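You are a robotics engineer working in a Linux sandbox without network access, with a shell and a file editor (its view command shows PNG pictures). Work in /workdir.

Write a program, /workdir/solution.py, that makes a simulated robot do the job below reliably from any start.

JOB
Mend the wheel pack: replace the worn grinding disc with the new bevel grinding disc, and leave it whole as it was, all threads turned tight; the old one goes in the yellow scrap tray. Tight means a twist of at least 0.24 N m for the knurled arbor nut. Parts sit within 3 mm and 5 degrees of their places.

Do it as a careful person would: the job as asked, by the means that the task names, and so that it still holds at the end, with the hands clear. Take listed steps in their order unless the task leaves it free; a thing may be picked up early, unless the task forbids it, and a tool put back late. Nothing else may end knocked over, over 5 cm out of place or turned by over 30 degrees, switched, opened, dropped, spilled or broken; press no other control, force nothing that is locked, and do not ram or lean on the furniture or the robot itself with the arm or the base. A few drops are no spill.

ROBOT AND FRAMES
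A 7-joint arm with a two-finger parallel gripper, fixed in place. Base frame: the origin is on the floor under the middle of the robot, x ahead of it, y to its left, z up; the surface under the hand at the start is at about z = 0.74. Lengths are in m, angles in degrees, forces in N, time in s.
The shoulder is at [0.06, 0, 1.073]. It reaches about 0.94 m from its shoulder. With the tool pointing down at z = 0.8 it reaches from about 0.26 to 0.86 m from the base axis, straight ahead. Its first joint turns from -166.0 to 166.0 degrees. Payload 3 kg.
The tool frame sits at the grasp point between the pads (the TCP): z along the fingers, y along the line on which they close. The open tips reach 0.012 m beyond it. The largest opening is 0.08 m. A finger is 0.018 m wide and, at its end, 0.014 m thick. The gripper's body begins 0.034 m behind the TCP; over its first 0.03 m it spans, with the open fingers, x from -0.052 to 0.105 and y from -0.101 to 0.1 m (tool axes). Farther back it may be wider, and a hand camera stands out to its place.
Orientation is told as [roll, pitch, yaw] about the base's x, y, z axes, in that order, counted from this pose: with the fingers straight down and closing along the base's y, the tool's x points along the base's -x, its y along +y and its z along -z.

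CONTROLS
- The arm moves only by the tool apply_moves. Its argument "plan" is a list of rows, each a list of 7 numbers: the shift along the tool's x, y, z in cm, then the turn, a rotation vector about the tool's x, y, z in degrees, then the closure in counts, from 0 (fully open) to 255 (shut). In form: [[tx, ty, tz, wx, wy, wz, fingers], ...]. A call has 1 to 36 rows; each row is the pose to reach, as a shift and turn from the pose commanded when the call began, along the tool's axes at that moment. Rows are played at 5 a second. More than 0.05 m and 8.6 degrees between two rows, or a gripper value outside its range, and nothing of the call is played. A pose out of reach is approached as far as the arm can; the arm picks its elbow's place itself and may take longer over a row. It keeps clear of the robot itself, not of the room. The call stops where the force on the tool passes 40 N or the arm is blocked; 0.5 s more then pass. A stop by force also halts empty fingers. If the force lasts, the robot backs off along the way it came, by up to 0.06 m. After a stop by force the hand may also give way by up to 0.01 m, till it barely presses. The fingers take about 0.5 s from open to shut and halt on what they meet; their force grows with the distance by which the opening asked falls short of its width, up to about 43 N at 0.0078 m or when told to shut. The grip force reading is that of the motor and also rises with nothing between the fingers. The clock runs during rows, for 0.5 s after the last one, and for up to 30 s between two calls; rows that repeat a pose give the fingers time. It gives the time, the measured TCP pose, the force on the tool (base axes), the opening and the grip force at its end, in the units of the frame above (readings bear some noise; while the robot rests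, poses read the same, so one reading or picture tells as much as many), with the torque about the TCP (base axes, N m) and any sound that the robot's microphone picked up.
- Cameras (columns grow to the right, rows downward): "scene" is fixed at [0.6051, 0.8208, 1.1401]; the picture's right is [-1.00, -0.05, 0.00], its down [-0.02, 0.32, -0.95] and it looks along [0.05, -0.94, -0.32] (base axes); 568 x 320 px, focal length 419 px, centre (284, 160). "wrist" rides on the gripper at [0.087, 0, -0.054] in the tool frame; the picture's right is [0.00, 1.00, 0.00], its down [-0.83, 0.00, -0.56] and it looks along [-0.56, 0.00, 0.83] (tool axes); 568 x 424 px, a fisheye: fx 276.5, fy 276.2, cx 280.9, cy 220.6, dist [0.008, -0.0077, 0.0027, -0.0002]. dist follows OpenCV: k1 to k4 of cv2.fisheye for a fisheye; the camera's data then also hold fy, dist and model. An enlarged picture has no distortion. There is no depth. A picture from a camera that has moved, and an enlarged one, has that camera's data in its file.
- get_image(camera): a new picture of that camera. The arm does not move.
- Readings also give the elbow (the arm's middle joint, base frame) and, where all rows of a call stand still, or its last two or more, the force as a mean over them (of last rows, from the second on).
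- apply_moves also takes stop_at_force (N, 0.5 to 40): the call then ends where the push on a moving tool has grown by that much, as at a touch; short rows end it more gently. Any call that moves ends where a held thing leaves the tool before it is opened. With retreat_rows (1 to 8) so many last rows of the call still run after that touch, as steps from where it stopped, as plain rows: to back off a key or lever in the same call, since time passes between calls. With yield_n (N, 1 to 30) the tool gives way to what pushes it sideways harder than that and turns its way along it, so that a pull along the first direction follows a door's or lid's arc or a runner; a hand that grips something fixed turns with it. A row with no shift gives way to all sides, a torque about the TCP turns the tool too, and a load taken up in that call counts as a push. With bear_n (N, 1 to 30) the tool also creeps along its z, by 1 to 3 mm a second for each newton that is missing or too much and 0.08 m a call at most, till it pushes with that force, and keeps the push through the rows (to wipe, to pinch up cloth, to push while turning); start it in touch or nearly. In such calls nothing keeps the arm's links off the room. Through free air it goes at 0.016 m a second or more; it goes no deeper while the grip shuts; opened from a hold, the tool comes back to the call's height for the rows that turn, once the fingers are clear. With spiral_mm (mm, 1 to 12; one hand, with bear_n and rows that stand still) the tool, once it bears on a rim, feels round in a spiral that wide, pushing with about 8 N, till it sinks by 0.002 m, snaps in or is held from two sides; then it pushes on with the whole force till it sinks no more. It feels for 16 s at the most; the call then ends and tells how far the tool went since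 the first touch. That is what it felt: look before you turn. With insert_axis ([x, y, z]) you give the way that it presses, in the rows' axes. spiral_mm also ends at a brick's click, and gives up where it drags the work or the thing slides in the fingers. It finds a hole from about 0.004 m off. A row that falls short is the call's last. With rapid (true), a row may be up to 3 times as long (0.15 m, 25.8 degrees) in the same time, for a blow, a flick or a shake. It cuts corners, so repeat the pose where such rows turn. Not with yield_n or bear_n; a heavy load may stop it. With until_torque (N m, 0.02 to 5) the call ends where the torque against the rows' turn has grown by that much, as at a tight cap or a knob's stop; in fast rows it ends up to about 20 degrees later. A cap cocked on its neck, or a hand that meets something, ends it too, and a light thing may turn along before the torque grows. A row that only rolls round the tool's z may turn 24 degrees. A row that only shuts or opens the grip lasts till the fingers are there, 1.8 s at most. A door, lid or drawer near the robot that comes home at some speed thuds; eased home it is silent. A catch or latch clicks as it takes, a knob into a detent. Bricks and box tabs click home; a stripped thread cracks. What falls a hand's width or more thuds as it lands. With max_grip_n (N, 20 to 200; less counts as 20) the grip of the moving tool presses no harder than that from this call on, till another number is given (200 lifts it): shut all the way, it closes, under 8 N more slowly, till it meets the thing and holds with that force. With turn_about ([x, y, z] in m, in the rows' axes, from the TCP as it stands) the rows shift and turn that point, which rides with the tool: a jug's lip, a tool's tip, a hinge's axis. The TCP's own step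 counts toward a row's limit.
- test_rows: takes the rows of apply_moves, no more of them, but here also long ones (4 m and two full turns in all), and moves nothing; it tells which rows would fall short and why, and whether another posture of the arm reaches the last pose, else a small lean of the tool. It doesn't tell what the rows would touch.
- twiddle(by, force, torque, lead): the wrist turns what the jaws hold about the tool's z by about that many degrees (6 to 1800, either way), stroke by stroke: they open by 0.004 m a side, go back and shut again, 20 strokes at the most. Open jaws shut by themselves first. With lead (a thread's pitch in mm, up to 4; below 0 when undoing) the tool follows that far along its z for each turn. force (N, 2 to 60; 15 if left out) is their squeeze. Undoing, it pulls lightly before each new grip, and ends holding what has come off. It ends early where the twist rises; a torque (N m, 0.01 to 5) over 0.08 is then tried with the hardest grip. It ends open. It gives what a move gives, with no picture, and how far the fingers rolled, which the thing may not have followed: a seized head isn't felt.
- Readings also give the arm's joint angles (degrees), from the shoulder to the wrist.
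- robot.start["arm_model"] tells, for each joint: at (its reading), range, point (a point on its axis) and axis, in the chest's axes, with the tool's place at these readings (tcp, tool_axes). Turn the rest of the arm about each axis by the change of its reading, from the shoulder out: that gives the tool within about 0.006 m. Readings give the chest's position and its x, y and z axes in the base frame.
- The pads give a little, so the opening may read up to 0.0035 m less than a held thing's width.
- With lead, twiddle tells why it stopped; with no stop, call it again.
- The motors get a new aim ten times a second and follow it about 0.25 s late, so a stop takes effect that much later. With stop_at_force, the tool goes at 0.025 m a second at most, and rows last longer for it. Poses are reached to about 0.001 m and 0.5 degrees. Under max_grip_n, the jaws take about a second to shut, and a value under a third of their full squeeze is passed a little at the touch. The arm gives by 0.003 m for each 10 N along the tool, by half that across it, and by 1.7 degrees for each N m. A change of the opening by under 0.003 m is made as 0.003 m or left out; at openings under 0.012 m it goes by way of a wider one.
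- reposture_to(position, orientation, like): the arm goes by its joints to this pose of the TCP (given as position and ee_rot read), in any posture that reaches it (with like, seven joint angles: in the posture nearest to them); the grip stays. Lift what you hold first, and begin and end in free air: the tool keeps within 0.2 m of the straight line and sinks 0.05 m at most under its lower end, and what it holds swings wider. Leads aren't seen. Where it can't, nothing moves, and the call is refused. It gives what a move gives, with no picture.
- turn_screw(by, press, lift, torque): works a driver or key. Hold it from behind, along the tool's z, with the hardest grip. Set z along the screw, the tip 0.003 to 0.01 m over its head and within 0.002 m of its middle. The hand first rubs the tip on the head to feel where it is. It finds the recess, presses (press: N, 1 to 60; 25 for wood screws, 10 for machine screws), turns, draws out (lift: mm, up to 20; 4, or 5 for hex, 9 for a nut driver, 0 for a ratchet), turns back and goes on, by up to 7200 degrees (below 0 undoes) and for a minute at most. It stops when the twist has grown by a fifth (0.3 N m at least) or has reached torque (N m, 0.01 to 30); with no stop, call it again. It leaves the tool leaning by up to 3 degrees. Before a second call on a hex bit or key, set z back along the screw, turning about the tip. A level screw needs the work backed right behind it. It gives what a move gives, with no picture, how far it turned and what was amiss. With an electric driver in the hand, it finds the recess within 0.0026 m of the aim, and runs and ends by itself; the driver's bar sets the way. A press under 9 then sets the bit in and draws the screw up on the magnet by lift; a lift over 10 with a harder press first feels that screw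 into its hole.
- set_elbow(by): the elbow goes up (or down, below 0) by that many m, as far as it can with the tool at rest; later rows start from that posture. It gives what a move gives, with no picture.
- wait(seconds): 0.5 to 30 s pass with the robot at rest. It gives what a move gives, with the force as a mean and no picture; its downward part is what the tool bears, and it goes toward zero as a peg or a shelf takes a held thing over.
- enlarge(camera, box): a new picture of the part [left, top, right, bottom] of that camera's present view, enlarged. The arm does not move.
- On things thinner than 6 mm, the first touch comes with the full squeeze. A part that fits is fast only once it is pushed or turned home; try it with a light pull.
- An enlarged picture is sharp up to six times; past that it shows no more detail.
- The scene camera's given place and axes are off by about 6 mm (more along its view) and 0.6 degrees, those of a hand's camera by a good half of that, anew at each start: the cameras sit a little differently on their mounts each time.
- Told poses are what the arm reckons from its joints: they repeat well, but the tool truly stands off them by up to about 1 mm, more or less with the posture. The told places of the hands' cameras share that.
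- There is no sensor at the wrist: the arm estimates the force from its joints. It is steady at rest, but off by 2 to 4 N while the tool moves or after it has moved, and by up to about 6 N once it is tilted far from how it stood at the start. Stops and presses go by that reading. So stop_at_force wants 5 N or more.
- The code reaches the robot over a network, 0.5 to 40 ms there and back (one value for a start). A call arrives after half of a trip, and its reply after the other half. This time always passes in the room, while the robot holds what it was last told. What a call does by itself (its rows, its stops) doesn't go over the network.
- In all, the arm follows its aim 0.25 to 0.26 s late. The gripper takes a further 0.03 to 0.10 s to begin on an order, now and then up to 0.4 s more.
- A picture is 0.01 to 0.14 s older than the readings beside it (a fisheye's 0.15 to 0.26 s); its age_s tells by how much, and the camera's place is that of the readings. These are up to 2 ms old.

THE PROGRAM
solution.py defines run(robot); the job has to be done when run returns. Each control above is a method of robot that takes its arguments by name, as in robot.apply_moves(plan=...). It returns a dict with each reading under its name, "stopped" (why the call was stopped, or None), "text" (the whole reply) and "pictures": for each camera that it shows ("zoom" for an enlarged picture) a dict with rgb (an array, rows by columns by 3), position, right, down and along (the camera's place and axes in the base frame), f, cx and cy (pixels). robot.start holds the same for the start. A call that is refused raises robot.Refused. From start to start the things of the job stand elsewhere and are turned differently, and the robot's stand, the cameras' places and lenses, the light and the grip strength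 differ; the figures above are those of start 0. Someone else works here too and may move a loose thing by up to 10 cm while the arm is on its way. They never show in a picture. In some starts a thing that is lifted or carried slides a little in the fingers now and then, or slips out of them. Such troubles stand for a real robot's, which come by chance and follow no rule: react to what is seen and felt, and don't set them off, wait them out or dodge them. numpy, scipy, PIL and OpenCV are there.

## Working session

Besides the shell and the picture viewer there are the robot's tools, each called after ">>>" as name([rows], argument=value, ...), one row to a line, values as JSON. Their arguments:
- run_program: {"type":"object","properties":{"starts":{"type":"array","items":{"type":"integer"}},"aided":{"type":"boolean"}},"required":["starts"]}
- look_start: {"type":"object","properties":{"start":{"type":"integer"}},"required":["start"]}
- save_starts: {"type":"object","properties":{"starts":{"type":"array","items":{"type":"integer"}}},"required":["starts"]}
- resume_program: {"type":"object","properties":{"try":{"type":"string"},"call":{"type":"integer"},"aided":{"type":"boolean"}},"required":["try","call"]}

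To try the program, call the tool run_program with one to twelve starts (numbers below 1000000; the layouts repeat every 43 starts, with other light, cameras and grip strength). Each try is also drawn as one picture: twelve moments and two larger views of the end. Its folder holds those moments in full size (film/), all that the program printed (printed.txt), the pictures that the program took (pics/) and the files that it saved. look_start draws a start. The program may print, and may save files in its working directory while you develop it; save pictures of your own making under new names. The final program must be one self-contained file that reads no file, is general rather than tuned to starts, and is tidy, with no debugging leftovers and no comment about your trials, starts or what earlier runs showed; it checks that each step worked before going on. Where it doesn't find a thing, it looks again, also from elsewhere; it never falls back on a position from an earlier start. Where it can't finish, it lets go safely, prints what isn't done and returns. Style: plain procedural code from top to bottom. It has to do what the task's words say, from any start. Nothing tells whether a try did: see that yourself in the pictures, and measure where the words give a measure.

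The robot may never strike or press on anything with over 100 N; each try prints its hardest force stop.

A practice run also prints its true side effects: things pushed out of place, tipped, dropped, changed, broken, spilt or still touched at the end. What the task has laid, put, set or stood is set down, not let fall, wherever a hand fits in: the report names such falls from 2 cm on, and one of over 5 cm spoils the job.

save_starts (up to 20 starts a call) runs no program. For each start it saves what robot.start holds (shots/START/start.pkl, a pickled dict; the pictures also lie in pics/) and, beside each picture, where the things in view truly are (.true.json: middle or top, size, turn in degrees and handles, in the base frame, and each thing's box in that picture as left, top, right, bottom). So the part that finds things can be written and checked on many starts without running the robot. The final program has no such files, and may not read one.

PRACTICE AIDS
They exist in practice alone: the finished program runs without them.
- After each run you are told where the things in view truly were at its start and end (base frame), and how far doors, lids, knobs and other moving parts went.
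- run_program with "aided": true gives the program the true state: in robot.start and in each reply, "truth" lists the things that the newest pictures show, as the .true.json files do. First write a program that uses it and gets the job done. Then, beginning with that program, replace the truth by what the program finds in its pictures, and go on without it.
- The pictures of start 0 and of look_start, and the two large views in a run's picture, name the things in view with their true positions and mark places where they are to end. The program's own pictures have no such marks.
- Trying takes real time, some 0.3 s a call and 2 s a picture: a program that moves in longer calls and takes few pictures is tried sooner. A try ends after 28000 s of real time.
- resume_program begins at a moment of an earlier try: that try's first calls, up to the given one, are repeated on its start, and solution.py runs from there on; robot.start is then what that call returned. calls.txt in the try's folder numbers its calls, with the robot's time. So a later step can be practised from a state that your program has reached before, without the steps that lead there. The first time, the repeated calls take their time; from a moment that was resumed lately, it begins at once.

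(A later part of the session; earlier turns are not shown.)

>>> run_program(starts=[147,148,149,150,151,152,153,154,155,156,157,158])

```text
start 147: the program ran to its end; ended at 641 s after 307 calls; force stops 0; side effects: none; picture: runs/061_start147/film.png
truly, at the start (base frame, m): grinding arbor middle [0.331, 0.636, 0.822], turned 10.0 degrees; blue spacer middle [0.331, 0.636, 0.792], turned 10.0 degrees; flat grinding disc middle [0.331, 0.636, 0.804], turned 10.0 degrees; red spacer middle [0.331, 0.636, 0.817], turned 10.0 degrees; conical grinding disc middle [0.331, 0.636, 0.834], turned 10.0 degrees; purple spacer middle [0.331, 0.636, 0.853], turned 10.0 degrees; bevel grinding disc middle [0.494, 0.558, 0.752], turned -148.0 degrees; clamp flange middle [0.331, 0.636, 0.882], turned 10.0 degrees; knurled arbor nut middle [0.331, 0.636, 0.896], turned 10.0 degrees; worn grinding disc middle [0.331, 0.636, 0.869], turned 10.0 degrees; yellow scrap tray top [0.113, 0.746, 0.744], turned -35.0 degrees; yellow sealing cap middle [-0.239, 0.627, 0.768], turned 0.0 degrees; cap board middle [-0.335, 0.627, 0.749], turned 0.0 degrees
truly, at the end (base frame, m): grinding arbor middle [0.331, 0.636, 0.822], turned 10.0 degrees; blue spacer middle [0.331, 0.636, 0.792], turned 6.0 degrees; flat grinding disc middle [0.331, 0.636, 0.804], turned 4.0 degrees; red spacer middle [0.331, 0.636, 0.817], turned 2.0 degrees; conical grinding disc middle [0.331, 0.636, 0.834], turned 0.0 degrees; purple spacer middle [0.331, 0.636, 0.853], turned -2.0 degrees; bevel grinding disc middle [0.331, 0.636, 0.869], turned -159.0 degrees; clamp flange middle [0.331, 0.636, 0.882], turned -16.0 degrees; knurled arbor nut middle [0.331, 0.636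, 0.896], turned 108.0 degrees; worn grinding disc middle [0.114, 0.745, 0.751], turned 37.0 degrees; yellow scrap tray top [0.113, 0.746, 0.744], turned -35.0 degrees
Setback: the arbor nut slipped out of the fingers.
Setback: the nut is not tight yet.
The nut is tight: 0.59 N m.
The wheel pack is mended.

start 148: the program ran to its end; ended at 577 s after 274 calls; force stops 0; side effects: none; picture: runs/061_start148/film.png
truly, at the start (base frame, m): grinding arbor middle [0.518, 0.38, 0.822], turned -46.0 degrees; flat grinding disc middle [0.518, 0.38, 0.804], turned -46.0 degrees; red spacer middle [0.518, 0.38, 0.817], turned -46.0 degrees; conical grinding disc middle [0.518, 0.38, 0.834], turned -46.0 degrees; purple spacer middle [0.518, 0.38, 0.853], turned -46.0 degrees; bevel grinding disc middle [0.694, 0.385, 0.754], turned 15.0 degrees; clamp flange middle [0.518, 0.38, 0.882], turned -46.0 degrees; knurled arbor nut middle [0.518, 0.38, 0.896], turned -46.0 degrees; worn grinding disc middle [0.518, 0.38, 0.869], turned -46.0 degrees; yellow scrap tray top [0.382, 0.595, 0.744], turned -37.0 degrees; peg board middle [0.711, 0.251, 0.752], turned -56.0 degrees
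truly, at the end (base frame, m): grinding arbor middle [0.518, 0.38, 0.822], turned -46.0 degrees; flat grinding disc middle [0.518, 0.38, 0.804], turned -52.0 degrees; red spacer middle [0.518, 0.38, 0.817], turned -53.0 degrees; conical grinding disc middle [0.518, 0.38, 0.834], turned -55.0 degrees; bevel grinding disc middle [0.518, 0.381, 0.869], turned -59.0 degrees; clamp flange middle [0.518, 0.381, 0.882], turned -71.0 degrees; knurled arbor nut middle [0.518, 0.38, 0.896], turned -114.0 degrees; worn grinding disc middle [0.383, 0.595, 0.751], turned 3.0 degrees; yellow scrap tray top [0.382, 0.596, 0.744], turned -37.0 degrees
The nut is tight: 0.48 N m.
The wheel pack is mended.

start 149: the program ran to its end; ended at 596 s after 280 calls; force stops 0; side effects: none; picture: runs/061_start149/film.png
truly, at the start (base frame, m): grinding arbor middle [0.463, 0.584, 0.822], turned -43.0 degrees; blue spacer middle [0.463, 0.584, 0.792], turned -43.0 degrees; flat grinding disc middle [0.463, 0.584, 0.804], turned -43.0 degrees; red spacer middle [0.463, 0.584, 0.817], turned -43.0 degrees; conical grinding disc middle [0.463, 0.584, 0.834], turned -43.0 degrees; purple spacer middle [0.463, 0.584, 0.853], turned -43.0 degrees; bevel grinding disc middle [0.515, 0.399, 0.747], turned 56.0 degrees; clamp flange middle [0.463, 0.584, 0.882], turned -43.0 degrees; knurled arbor nut middle [0.463, 0.584, 0.896], turned -43.0 degrees; worn grinding disc middle [0.463, 0.584, 0.869], turned -43.0 degrees; yellow scrap tray top [0.312, 0.668, 0.744], turned -28.0 degrees
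truly, at the end (base frame, m): grinding arbor middle [0.463, 0.583, 0.822], turned -43.0 degrees; blue spacer middle [0.463, 0.583, 0.792], turned -46.0 degrees; flat grinding disc middle [0.463, 0.583, 0.804], turned -48.0 degrees; red spacer middle [0.463, 0.583, 0.817], turned -49.0 degrees; conical grinding disc middle [0.463, 0.583, 0.834], turned -51.0 degrees; purple spacer middle [0.463, 0.584, 0.853], turned -52.0 degrees; bevel grinding disc middle [0.463, 0.584, 0.869], turned 49.0 degrees; clamp flange middle [0.463, 0.584, 0.882], turned -55.0 degrees; knurled arbor nut middle [0.463, 0.583, 0.896], turned 69.0 degrees; worn grinding disc middle [0.314, 0.668, 0.751], turned -1.0 degrees; yellow scrap tray top [0.312, 0.668, 0.744], turned -28.0 degrees; scrap tray middle [0.312, 0.668, 0.754], turned -28.0 degrees
Setback: the new disc is no longer where it was.
The nut is tight: 0.43 N m.
The wheel pack is mended.

start 150: the program ran to its end; ended at 673 s after 337 calls; force stops 0; side effects: none; picture: runs/061_start150/film.png
truly, at the start (base frame, m): grinding arbor middle [0.487, 0.615, 0.822], turned -34.0 degrees; flat grinding disc middle [0.487, 0.615, 0.804], turned -34.0 degrees; red spacer middle [0.487, 0.615, 0.817], turned -34.0 degrees; conical grinding disc middle [0.487, 0.615, 0.834], turned -34.0 degrees; purple spacer middle [0.487, 0.615, 0.853], turned -34.0 degrees; bevel grinding disc middle [0.446, 0.422, 0.747], turned 33.0 degrees; clamp flange middle [0.487, 0.615, 0.882], turned -34.0 degrees; knurled arbor nut middle [0.487, 0.615, 0.896], turned -34.0 degrees; worn grinding disc middle [0.487, 0.615, 0.869], turned -34.0 degrees; yellow scrap tray top [0.313, 0.704, 0.744], turned -19.0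 degrees
truly, at the end (base frame, m): grinding arbor middle [0.487, 0.615, 0.822], turned -34.0 degrees; flat grinding disc middle [0.487, 0.615, 0.804], turned -40.0 degrees; red spacer middle [0.487, 0.615, 0.817], turned -41.0 degrees; conical grinding disc middle [0.487, 0.615, 0.834], turned -43.0 degrees; purple spacer middle [0.487, 0.615, 0.853], turned -45.0 degrees; bevel grinding disc middle [0.487, 0.615, 0.869], turned 32.0 degrees; clamp flange middle [0.487, 0.615, 0.882], turned -48.0 degrees; knurled arbor nut middle [0.487, 0.615, 0.896], turned 73.0 degrees; worn grinding disc middle [0.315, 0.704, 0.751], turned -46.0 degrees; yellow scrap tray top [0.313, 0.704, 0.744], turned -19.0 degrees; blue sealing cap middle [0.616, 0.581, 0.758], turned -55.0 degrees; scrap tray middle [0.313, 0.704, 0.754], turned -19.0 degrees
Setback: the new disc slipped out of the fingers.
Setback: the new disc sat askew in the fingers.
The nut is tight: 0.35 N m.
The wheel pack is mended.

start 151: the program ran to its end; ended at 597 s after 275 calls; force stops 0; side effects: none; picture: runs/061_start151/film.png
truly, at the start (base frame, m): grinding arbor middle [0.628, 0.532, 0.822], turned -80.0 degrees; blue spacer middle [0.628, 0.532, 0.792], turned -80.0 degrees; flat grinding disc middle [0.628, 0.532, 0.804], turned -80.0 degrees; red spacer middle [0.628, 0.532, 0.817], turned -80.0 degrees; conical grinding disc middle [0.628, 0.532, 0.834], turned -80.0 degrees; purple spacer middle [0.628, 0.532, 0.853], turned -80.0 degrees; bevel grinding disc middle [0.689, 0.366, 0.747], turned 53.0 degrees; clamp flange middle [0.628, 0.532, 0.882], turned -80.0 degrees; knurled arbor nut middle [0.628, 0.532, 0.896], turned -80.0 degrees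; worn grinding disc middle [0.628, 0.532, 0.869], turned -80.0 degrees; yellow scrap tray top [0.437, 0.649, 0.744], turned -42.0 degrees
truly, at the end (base frame, m): grinding arbor middle [0.628, 0.532, 0.822], turned -85.0 degrees; flat grinding disc middle [0.628, 0.532, 0.804], turned -92.0 degrees; red spacer middle [0.628, 0.532, 0.817], turned -95.0 degrees; conical grinding disc middle [0.628, 0.532, 0.834], turned -97.0 degrees; purple spacer middle [0.628, 0.532, 0.853], turned -99.0 degrees; bevel grinding disc middle [0.628, 0.532, 0.869], turned 45.0 degrees; clamp flange middle [0.628, 0.532, 0.882], turned -103.0 degrees; knurled arbor nut middle [0.628, 0.532, 0.896], turned 28.0 degrees; worn grinding disc middle [0.439, 0.648, 0.751], turned -36.0 degrees; yellow scrap tray top [0.437, 0.649, 0.744], turned -42.0 degrees; scrap tray middle [0.437, 0.649, 0.754], turned -42.0 degrees
The nut is tight: 0.39 N m.
The wheel pack is mended.

start 152: the program ran to its end; ended at 581 s after 261 calls; force stops 0; side effects: none; picture: runs/061_start152/film.png
truly, at the start (base frame, m): grinding arbor middle [0.418, 0.583, 0.822], turned -39.0 degrees; flat grinding disc middle [0.418, 0.583, 0.804], turned -39.0 degrees; red spacer middle [0.418, 0.583, 0.817], turned -39.0 degrees; conical grinding disc middle [0.418, 0.583, 0.834], turned -39.0 degrees; purple spacer middle [0.418, 0.583, 0.853], turned -39.0 degrees; bevel grinding disc middle [0.405, 0.42, 0.753], turned 65.0 degrees; clamp flange middle [0.418, 0.583, 0.882], turned -39.0 degrees; knurled arbor nut middle [0.418, 0.583, 0.896], turned -39.0 degrees; worn grinding disc middle [0.418, 0.583, 0.869], turned -39.0 degrees; yellow scrap tray top [0.247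, 0.662, 0.744], turned -68.0 degrees
truly, at the end (base frame, m): grinding arbor middle [0.418, 0.583, 0.822], turned -39.0 degrees; flat grinding disc middle [0.418, 0.583, 0.804], turned -44.0 degrees; red spacer middle [0.418, 0.583, 0.817], turned -45.0 degrees; conical grinding disc middle [0.418, 0.582, 0.834], turned -47.0 degrees; purple spacer middle [0.418, 0.582, 0.853], turned -48.0 degrees; bevel grinding disc middle [0.419, 0.583, 0.869], turned 61.0 degrees; clamp flange middle [0.418, 0.583, 0.882], turned -59.0 degrees; knurled arbor nut middle [0.418, 0.583, 0.896], turned 76.0 degrees; worn grinding disc middle [0.247, 0.66, 0.751], turned -40.0 degrees; yellow scrap tray top [0.247, 0.662, 0.744], turned -68.0 degrees; peg board middle [0.525, 0.371, 0.752], turned -66.0 degrees; scrap tray middle [0.247, 0.662, 0.754], turned -68.0 degrees
The nut is tight: 0.47 N m.
The wheel pack is mended.

start 153: the program ran to its end; ended at 621 s after 305 calls; force stops 0; side effects: none; picture: runs/061_start153/film.png
truly, at the start (base frame, m): grinding arbor middle [0.469, 0.643, 0.822], turned -52.0 degrees; flat grinding disc middle [0.469, 0.643, 0.804], turned -52.0 degrees; red spacer middle [0.469, 0.643, 0.817], turned -52.0 degrees; conical grinding disc middle [0.469, 0.643, 0.834], turned -52.0 degrees; purple spacer middle [0.469, 0.643, 0.853], turned -52.0 degrees; bevel grinding disc middle [0.421, 0.336, 0.754], turned 136.0 degrees; clamp flange middle [0.469, 0.643, 0.882], turned -52.0 degrees; knurled arbor nut middle [0.469, 0.643, 0.896], turned -52.0 degrees; worn grinding disc middle [0.469, 0.643, 0.869], turned -52.0 degrees; yellow scrap tray top [0.22, 0.62, 0.744], turned -77.0 degrees; scrap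 tray middle [0.22, 0.62, 0.754], turned -77.0 degrees
truly, at the end (base frame, m): grinding arbor middle [0.469, 0.643, 0.822], turned -52.0 degrees; flat grinding disc middle [0.469, 0.643, 0.804], turned -57.0 degrees; red spacer middle [0.469, 0.643, 0.817], turned -58.0 degrees; conical grinding disc middle [0.469, 0.643, 0.834], turned -60.0 degrees; purple spacer middle [0.469, 0.643, 0.853], turned -62.0 degrees; bevel grinding disc middle [0.469, 0.643, 0.869], turned -179.0 degrees; clamp flange middle [0.469, 0.643, 0.882], turned -63.0 degrees; knurled arbor nut middle [0.469, 0.643, 0.896], turned 55.0 degrees; worn grinding disc middle [0.22, 0.618, 0.751], turned -58.0 degrees; yellow scrap tray top [0.22, 0.62, 0.744], turned -77.0 degrees; scrap tray middle [0.22, 0.62, 0.754], turned -77.0 degrees; peg board middle [0.554, 0.347, 0.752], turned -29.0 degrees; blue sealing cap middle [0.581, 0.617, 0.758], turned -55.0 degrees
Setback: the new disc sat askew in the fingers.
The nut is tight: 0.43 N m.
The wheel pack is mended.

start 154: the program ran to its end; ended at 588 s after 272 calls; force stops 0; side effects: none; picture: runs/061_start154/film.png
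truly, at the start (base frame, m): grinding arbor middle [0.464, 0.661, 0.822], turned -63.0 degrees; flat grinding disc middle [0.464, 0.661, 0.804], turned -63.0 degrees; red spacer middle [0.464, 0.661, 0.817], turned -63.0 degrees; conical grinding disc middle [0.464, 0.661, 0.834], turned -63.0 degrees; purple spacer middle [0.464, 0.661, 0.853], turned -63.0 degrees; bevel grinding disc middle [0.491, 0.421, 0.747], turned -56.0 degrees; clamp flange middle [0.464, 0.661, 0.882], turned -63.0 degrees; knurled arbor nut middle [0.464, 0.661, 0.896], turned -63.0 degrees; worn grinding disc middle [0.464, 0.661, 0.869], turned -63.0 degrees; yellow scrap tray top [0.28, 0.744, 0.744], turned -12.0 degrees
truly, at the end (base frame, m): grinding arbor middle [0.464, 0.661, 0.822], turned -63.0 degrees; flat grinding disc middle [0.464, 0.661, 0.804], turned -69.0 degrees; red spacer middle [0.464, 0.661, 0.817], turned -71.0 degrees; conical grinding disc middle [0.464, 0.661, 0.834], turned -73.0 degrees; purple spacer middle [0.464, 0.661, 0.853], turned -75.0 degrees; bevel grinding disc middle [0.464, 0.661, 0.869], turned -16.0 degrees; clamp flange middle [0.464, 0.661, 0.882], turned -78.0 degrees; knurled arbor nut middle [0.464, 0.661, 0.896], turned 50.0 degrees; worn grinding disc middle [0.282, 0.745, 0.751], turned -80.0 degrees; yellow scrap tray top [0.28, 0.744, 0.744], turned -12.0 degrees; scrap tray middle [0.28, 0.744, 0.754], turned -12.0 degrees; blue sealing cap middle [0.616, 0.652, 0.758], turned -55.0 degrees
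The nut is tight: 0.47 N m.
The wheel pack is mended.

start 155: the program ran to its end; ended at 594 s after 279 calls; force stops 0; side effects: none; picture: runs/061_start155/film.png
truly, at the start (base frame, m): grinding arbor middle [0.486, 0.564, 0.822], turned -2.0 degrees; flat grinding disc middle [0.486, 0.564, 0.804], turned -2.0 degrees; red spacer middle [0.486, 0.564, 0.817], turned -2.0 degrees; conical grinding disc middle [0.486, 0.564, 0.834], turned -2.0 degrees; purple spacer middle [0.486, 0.564, 0.853], turned -2.0 degrees; bevel grinding disc middle [0.579, 0.422, 0.752], turned 153.0 degrees; clamp flange middle [0.486, 0.564, 0.882], turned -2.0 degrees; knurled arbor nut middle [0.486, 0.564, 0.896], turned -2.0 degrees; worn grinding disc middle [0.486, 0.564, 0.869], turned -2.0 degrees; yellow scrap tray top [0.32, 0.695, 0.744], turned -60.0 degrees
truly, at the end (base frame, m): grinding arbor middle [0.486, 0.564, 0.822], turned -2.0 degrees; flat grinding disc middle [0.486, 0.564, 0.804], turned -6.0 degrees; red spacer middle [0.486, 0.564, 0.817], turned -7.0 degrees; conical grinding disc middle [0.486, 0.564, 0.834], turned -8.0 degrees; purple spacer middle [0.486, 0.564, 0.853], turned -10.0 degrees; bevel grinding disc middle [0.487, 0.564, 0.869], turned 178.0 degrees; clamp flange middle [0.487, 0.564, 0.882], turned -5.0 degrees; knurled arbor nut middle [0.486, 0.564, 0.896], turned 120.0 degrees; worn grinding disc middle [0.321, 0.695, 0.751], turned 11.0 degrees; yellow scrap tray top [0.32, 0.695, 0.744], turned -60.0 degrees; scrap tray middle [0.32, 0.695, 0.754], turned -60.0 degrees
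Setback: the arbor nut slipped out of the fingers.
The nut is tight: 0.44 N m.
The wheel pack is mended.

start 156: the program ran to its end; ended at 646 s after 299 calls; force stops 0; side effects: none; picture: runs/061_start156/film.png
truly, at the start (base frame, m): grinding arbor middle [0.41, 0.508, 0.822], turned -107.0 degrees; flat grinding disc middle [0.41, 0.508, 0.804], turned -107.0 degrees; red spacer middle [0.41, 0.508, 0.817], turned -107.0 degrees; conical grinding disc middle [0.41, 0.508, 0.834], turned -107.0 degrees; purple spacer middle [0.41, 0.508, 0.853], turned -107.0 degrees; bevel grinding disc middle [0.596, 0.396, 0.755], turned -170.0 degrees; clamp flange middle [0.41, 0.508, 0.882], turned -107.0 degrees; knurled arbor nut middle [0.41, 0.508, 0.896], turned -107.0 degrees; worn grinding disc middle [0.41, 0.508, 0.869], turned -107.0 degrees; yellow scrap tray top [0.307, 0.732, 0.744], turned -41.0 degrees
truly, at the end (base frame, m): grinding arbor middle [0.41, 0.508, 0.822], turned -106.0 degrees; flat grinding disc middle [0.41, 0.508, 0.804], turned -113.0 degrees; red spacer middle [0.41, 0.508, 0.817], turned -115.0 degrees; conical grinding disc middle [0.41, 0.508, 0.834], turned -118.0 degrees; purple spacer middle [0.41, 0.508, 0.853], turned -120.0 degrees; bevel grinding disc middle [0.41, 0.508, 0.869], turned -155.0 degrees; clamp flange middle [0.41, 0.508, 0.882], turned -124.0 degrees; knurled arbor nut middle [0.41, 0.508, 0.896], turned -86.0 degrees; worn grinding disc middle [0.309, 0.732, 0.751], turned -73.0 degrees; yellow scrap tray top [0.307, 0.732, 0.744], turned -41.0 degrees
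Setback: the nut has not come off (the twist at the wrist rose to the torque asked for).
The nut is tight: 0.43 N m.
The wheel pack is mended.

start 157: the program ran to its end; ended at 659 s after 339 calls; force stops 0; side effects: none; picture: runs/061_start157/film.png
truly, at the start (base frame, m): grinding arbor middle [0.348, 0.598, 0.822], turned -59.0 degrees; blue spacer middle [0.348, 0.598, 0.792], turned -59.0 degrees; flat grinding disc middle [0.348, 0.598, 0.804], turned -59.0 degrees; red spacer middle [0.348, 0.598, 0.817], turned -59.0 degrees; conical grinding disc middle [0.348, 0.598, 0.834], turned -59.0 degrees; purple spacer middle [0.348, 0.598, 0.853], turned -59.0 degrees; bevel grinding disc middle [0.479, 0.721, 0.747], turned 1.0 degrees; clamp flange middle [0.348, 0.598, 0.882], turned -59.0 degrees; knurled arbor nut middle [0.348, 0.598, 0.896], turned -59.0 degrees; worn grinding disc middle [0.348, 0.598, 0.869], turned -59.0 degrees; yellow scrap tray top [0.215, 0.749, 0.744], turned -27.0 degrees
truly, at the end (base frame, m): grinding arbor middle [0.348, 0.598, 0.822], turned -59.0 degrees; blue spacer middle [0.348, 0.598, 0.792], turned -62.0 degrees; flat grinding disc middle [0.348, 0.598, 0.804], turned -65.0 degrees; red spacer middle [0.348, 0.598, 0.817], turned -66.0 degrees; conical grinding disc middle [0.348, 0.598, 0.834], turned -68.0 degrees; purple spacer middle [0.348, 0.598, 0.853], turned -70.0 degrees; bevel grinding disc middle [0.348, 0.598, 0.869], turned 53.0 degrees; clamp flange middle [0.348, 0.598, 0.882], turned -73.0 degrees; knurled arbor nut middle [0.348, 0.598, 0.896], turned 59.0 degrees; worn grinding disc middle [0.216, 0.748, 0.751], turned -28.0 degrees; yellow scrap tray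 top [0.215, 0.749, 0.744], turned -27.0 degrees
Setback: the new disc sat askew in the fingers.
Setback: the arbor nut sat askew in the fingers.
The nut is tight: 0.60 N m.
The wheel pack is mended.

start 158: the program ran to its end; ended at 600 s after 279 calls; force stops 0; side effects: none; picture: runs/061_start158/film.png
truly, at the start (base frame, m): grinding arbor middle [0.369, 0.594, 0.822], turned -78.0 degrees; flat grinding disc middle [0.369, 0.594, 0.804], turned -78.0 degrees; red spacer middle [0.369, 0.594, 0.817], turned -78.0 degrees; conical grinding disc middle [0.369, 0.594, 0.834], turned -78.0 degrees; purple spacer middle [0.369, 0.594, 0.853], turned -78.0 degrees; bevel grinding disc middle [0.6, 0.556, 0.754], turned -68.0 degrees; clamp flange middle [0.369, 0.594, 0.882], turned -78.0 degrees; knurled arbor nut middle [0.369, 0.594, 0.896], turned -78.0 degrees; worn grinding disc middle [0.369, 0.594, 0.869], turned -78.0 degrees; yellow scrap tray top [0.224, 0.772, 0.744], turned -12.0 degrees
truly, at the end (base frame, m): grinding arbor middle [0.369, 0.594, 0.822], turned -78.0 degrees; flat grinding disc middle [0.369, 0.594, 0.804], turned -85.0 degrees; red spacer middle [0.369, 0.594, 0.817], turned -87.0 degrees; conical grinding disc middle [0.369, 0.594, 0.834], turned -89.0 degrees; bevel grinding disc middle [0.369, 0.594, 0.869], turned -137.0 degrees; clamp flange middle [0.369, 0.594, 0.882], turned -92.0 degrees; knurled arbor nut middle [0.368, 0.594, 0.896], turned 35.0 degrees; worn grinding disc middle [0.223, 0.76, 0.751], turned -39.0 degrees; yellow scrap tray top [0.224, 0.772, 0.744], turned -12.0 degrees
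The nut is tight: 0.40 N m.
The wheel pack is mended.
```

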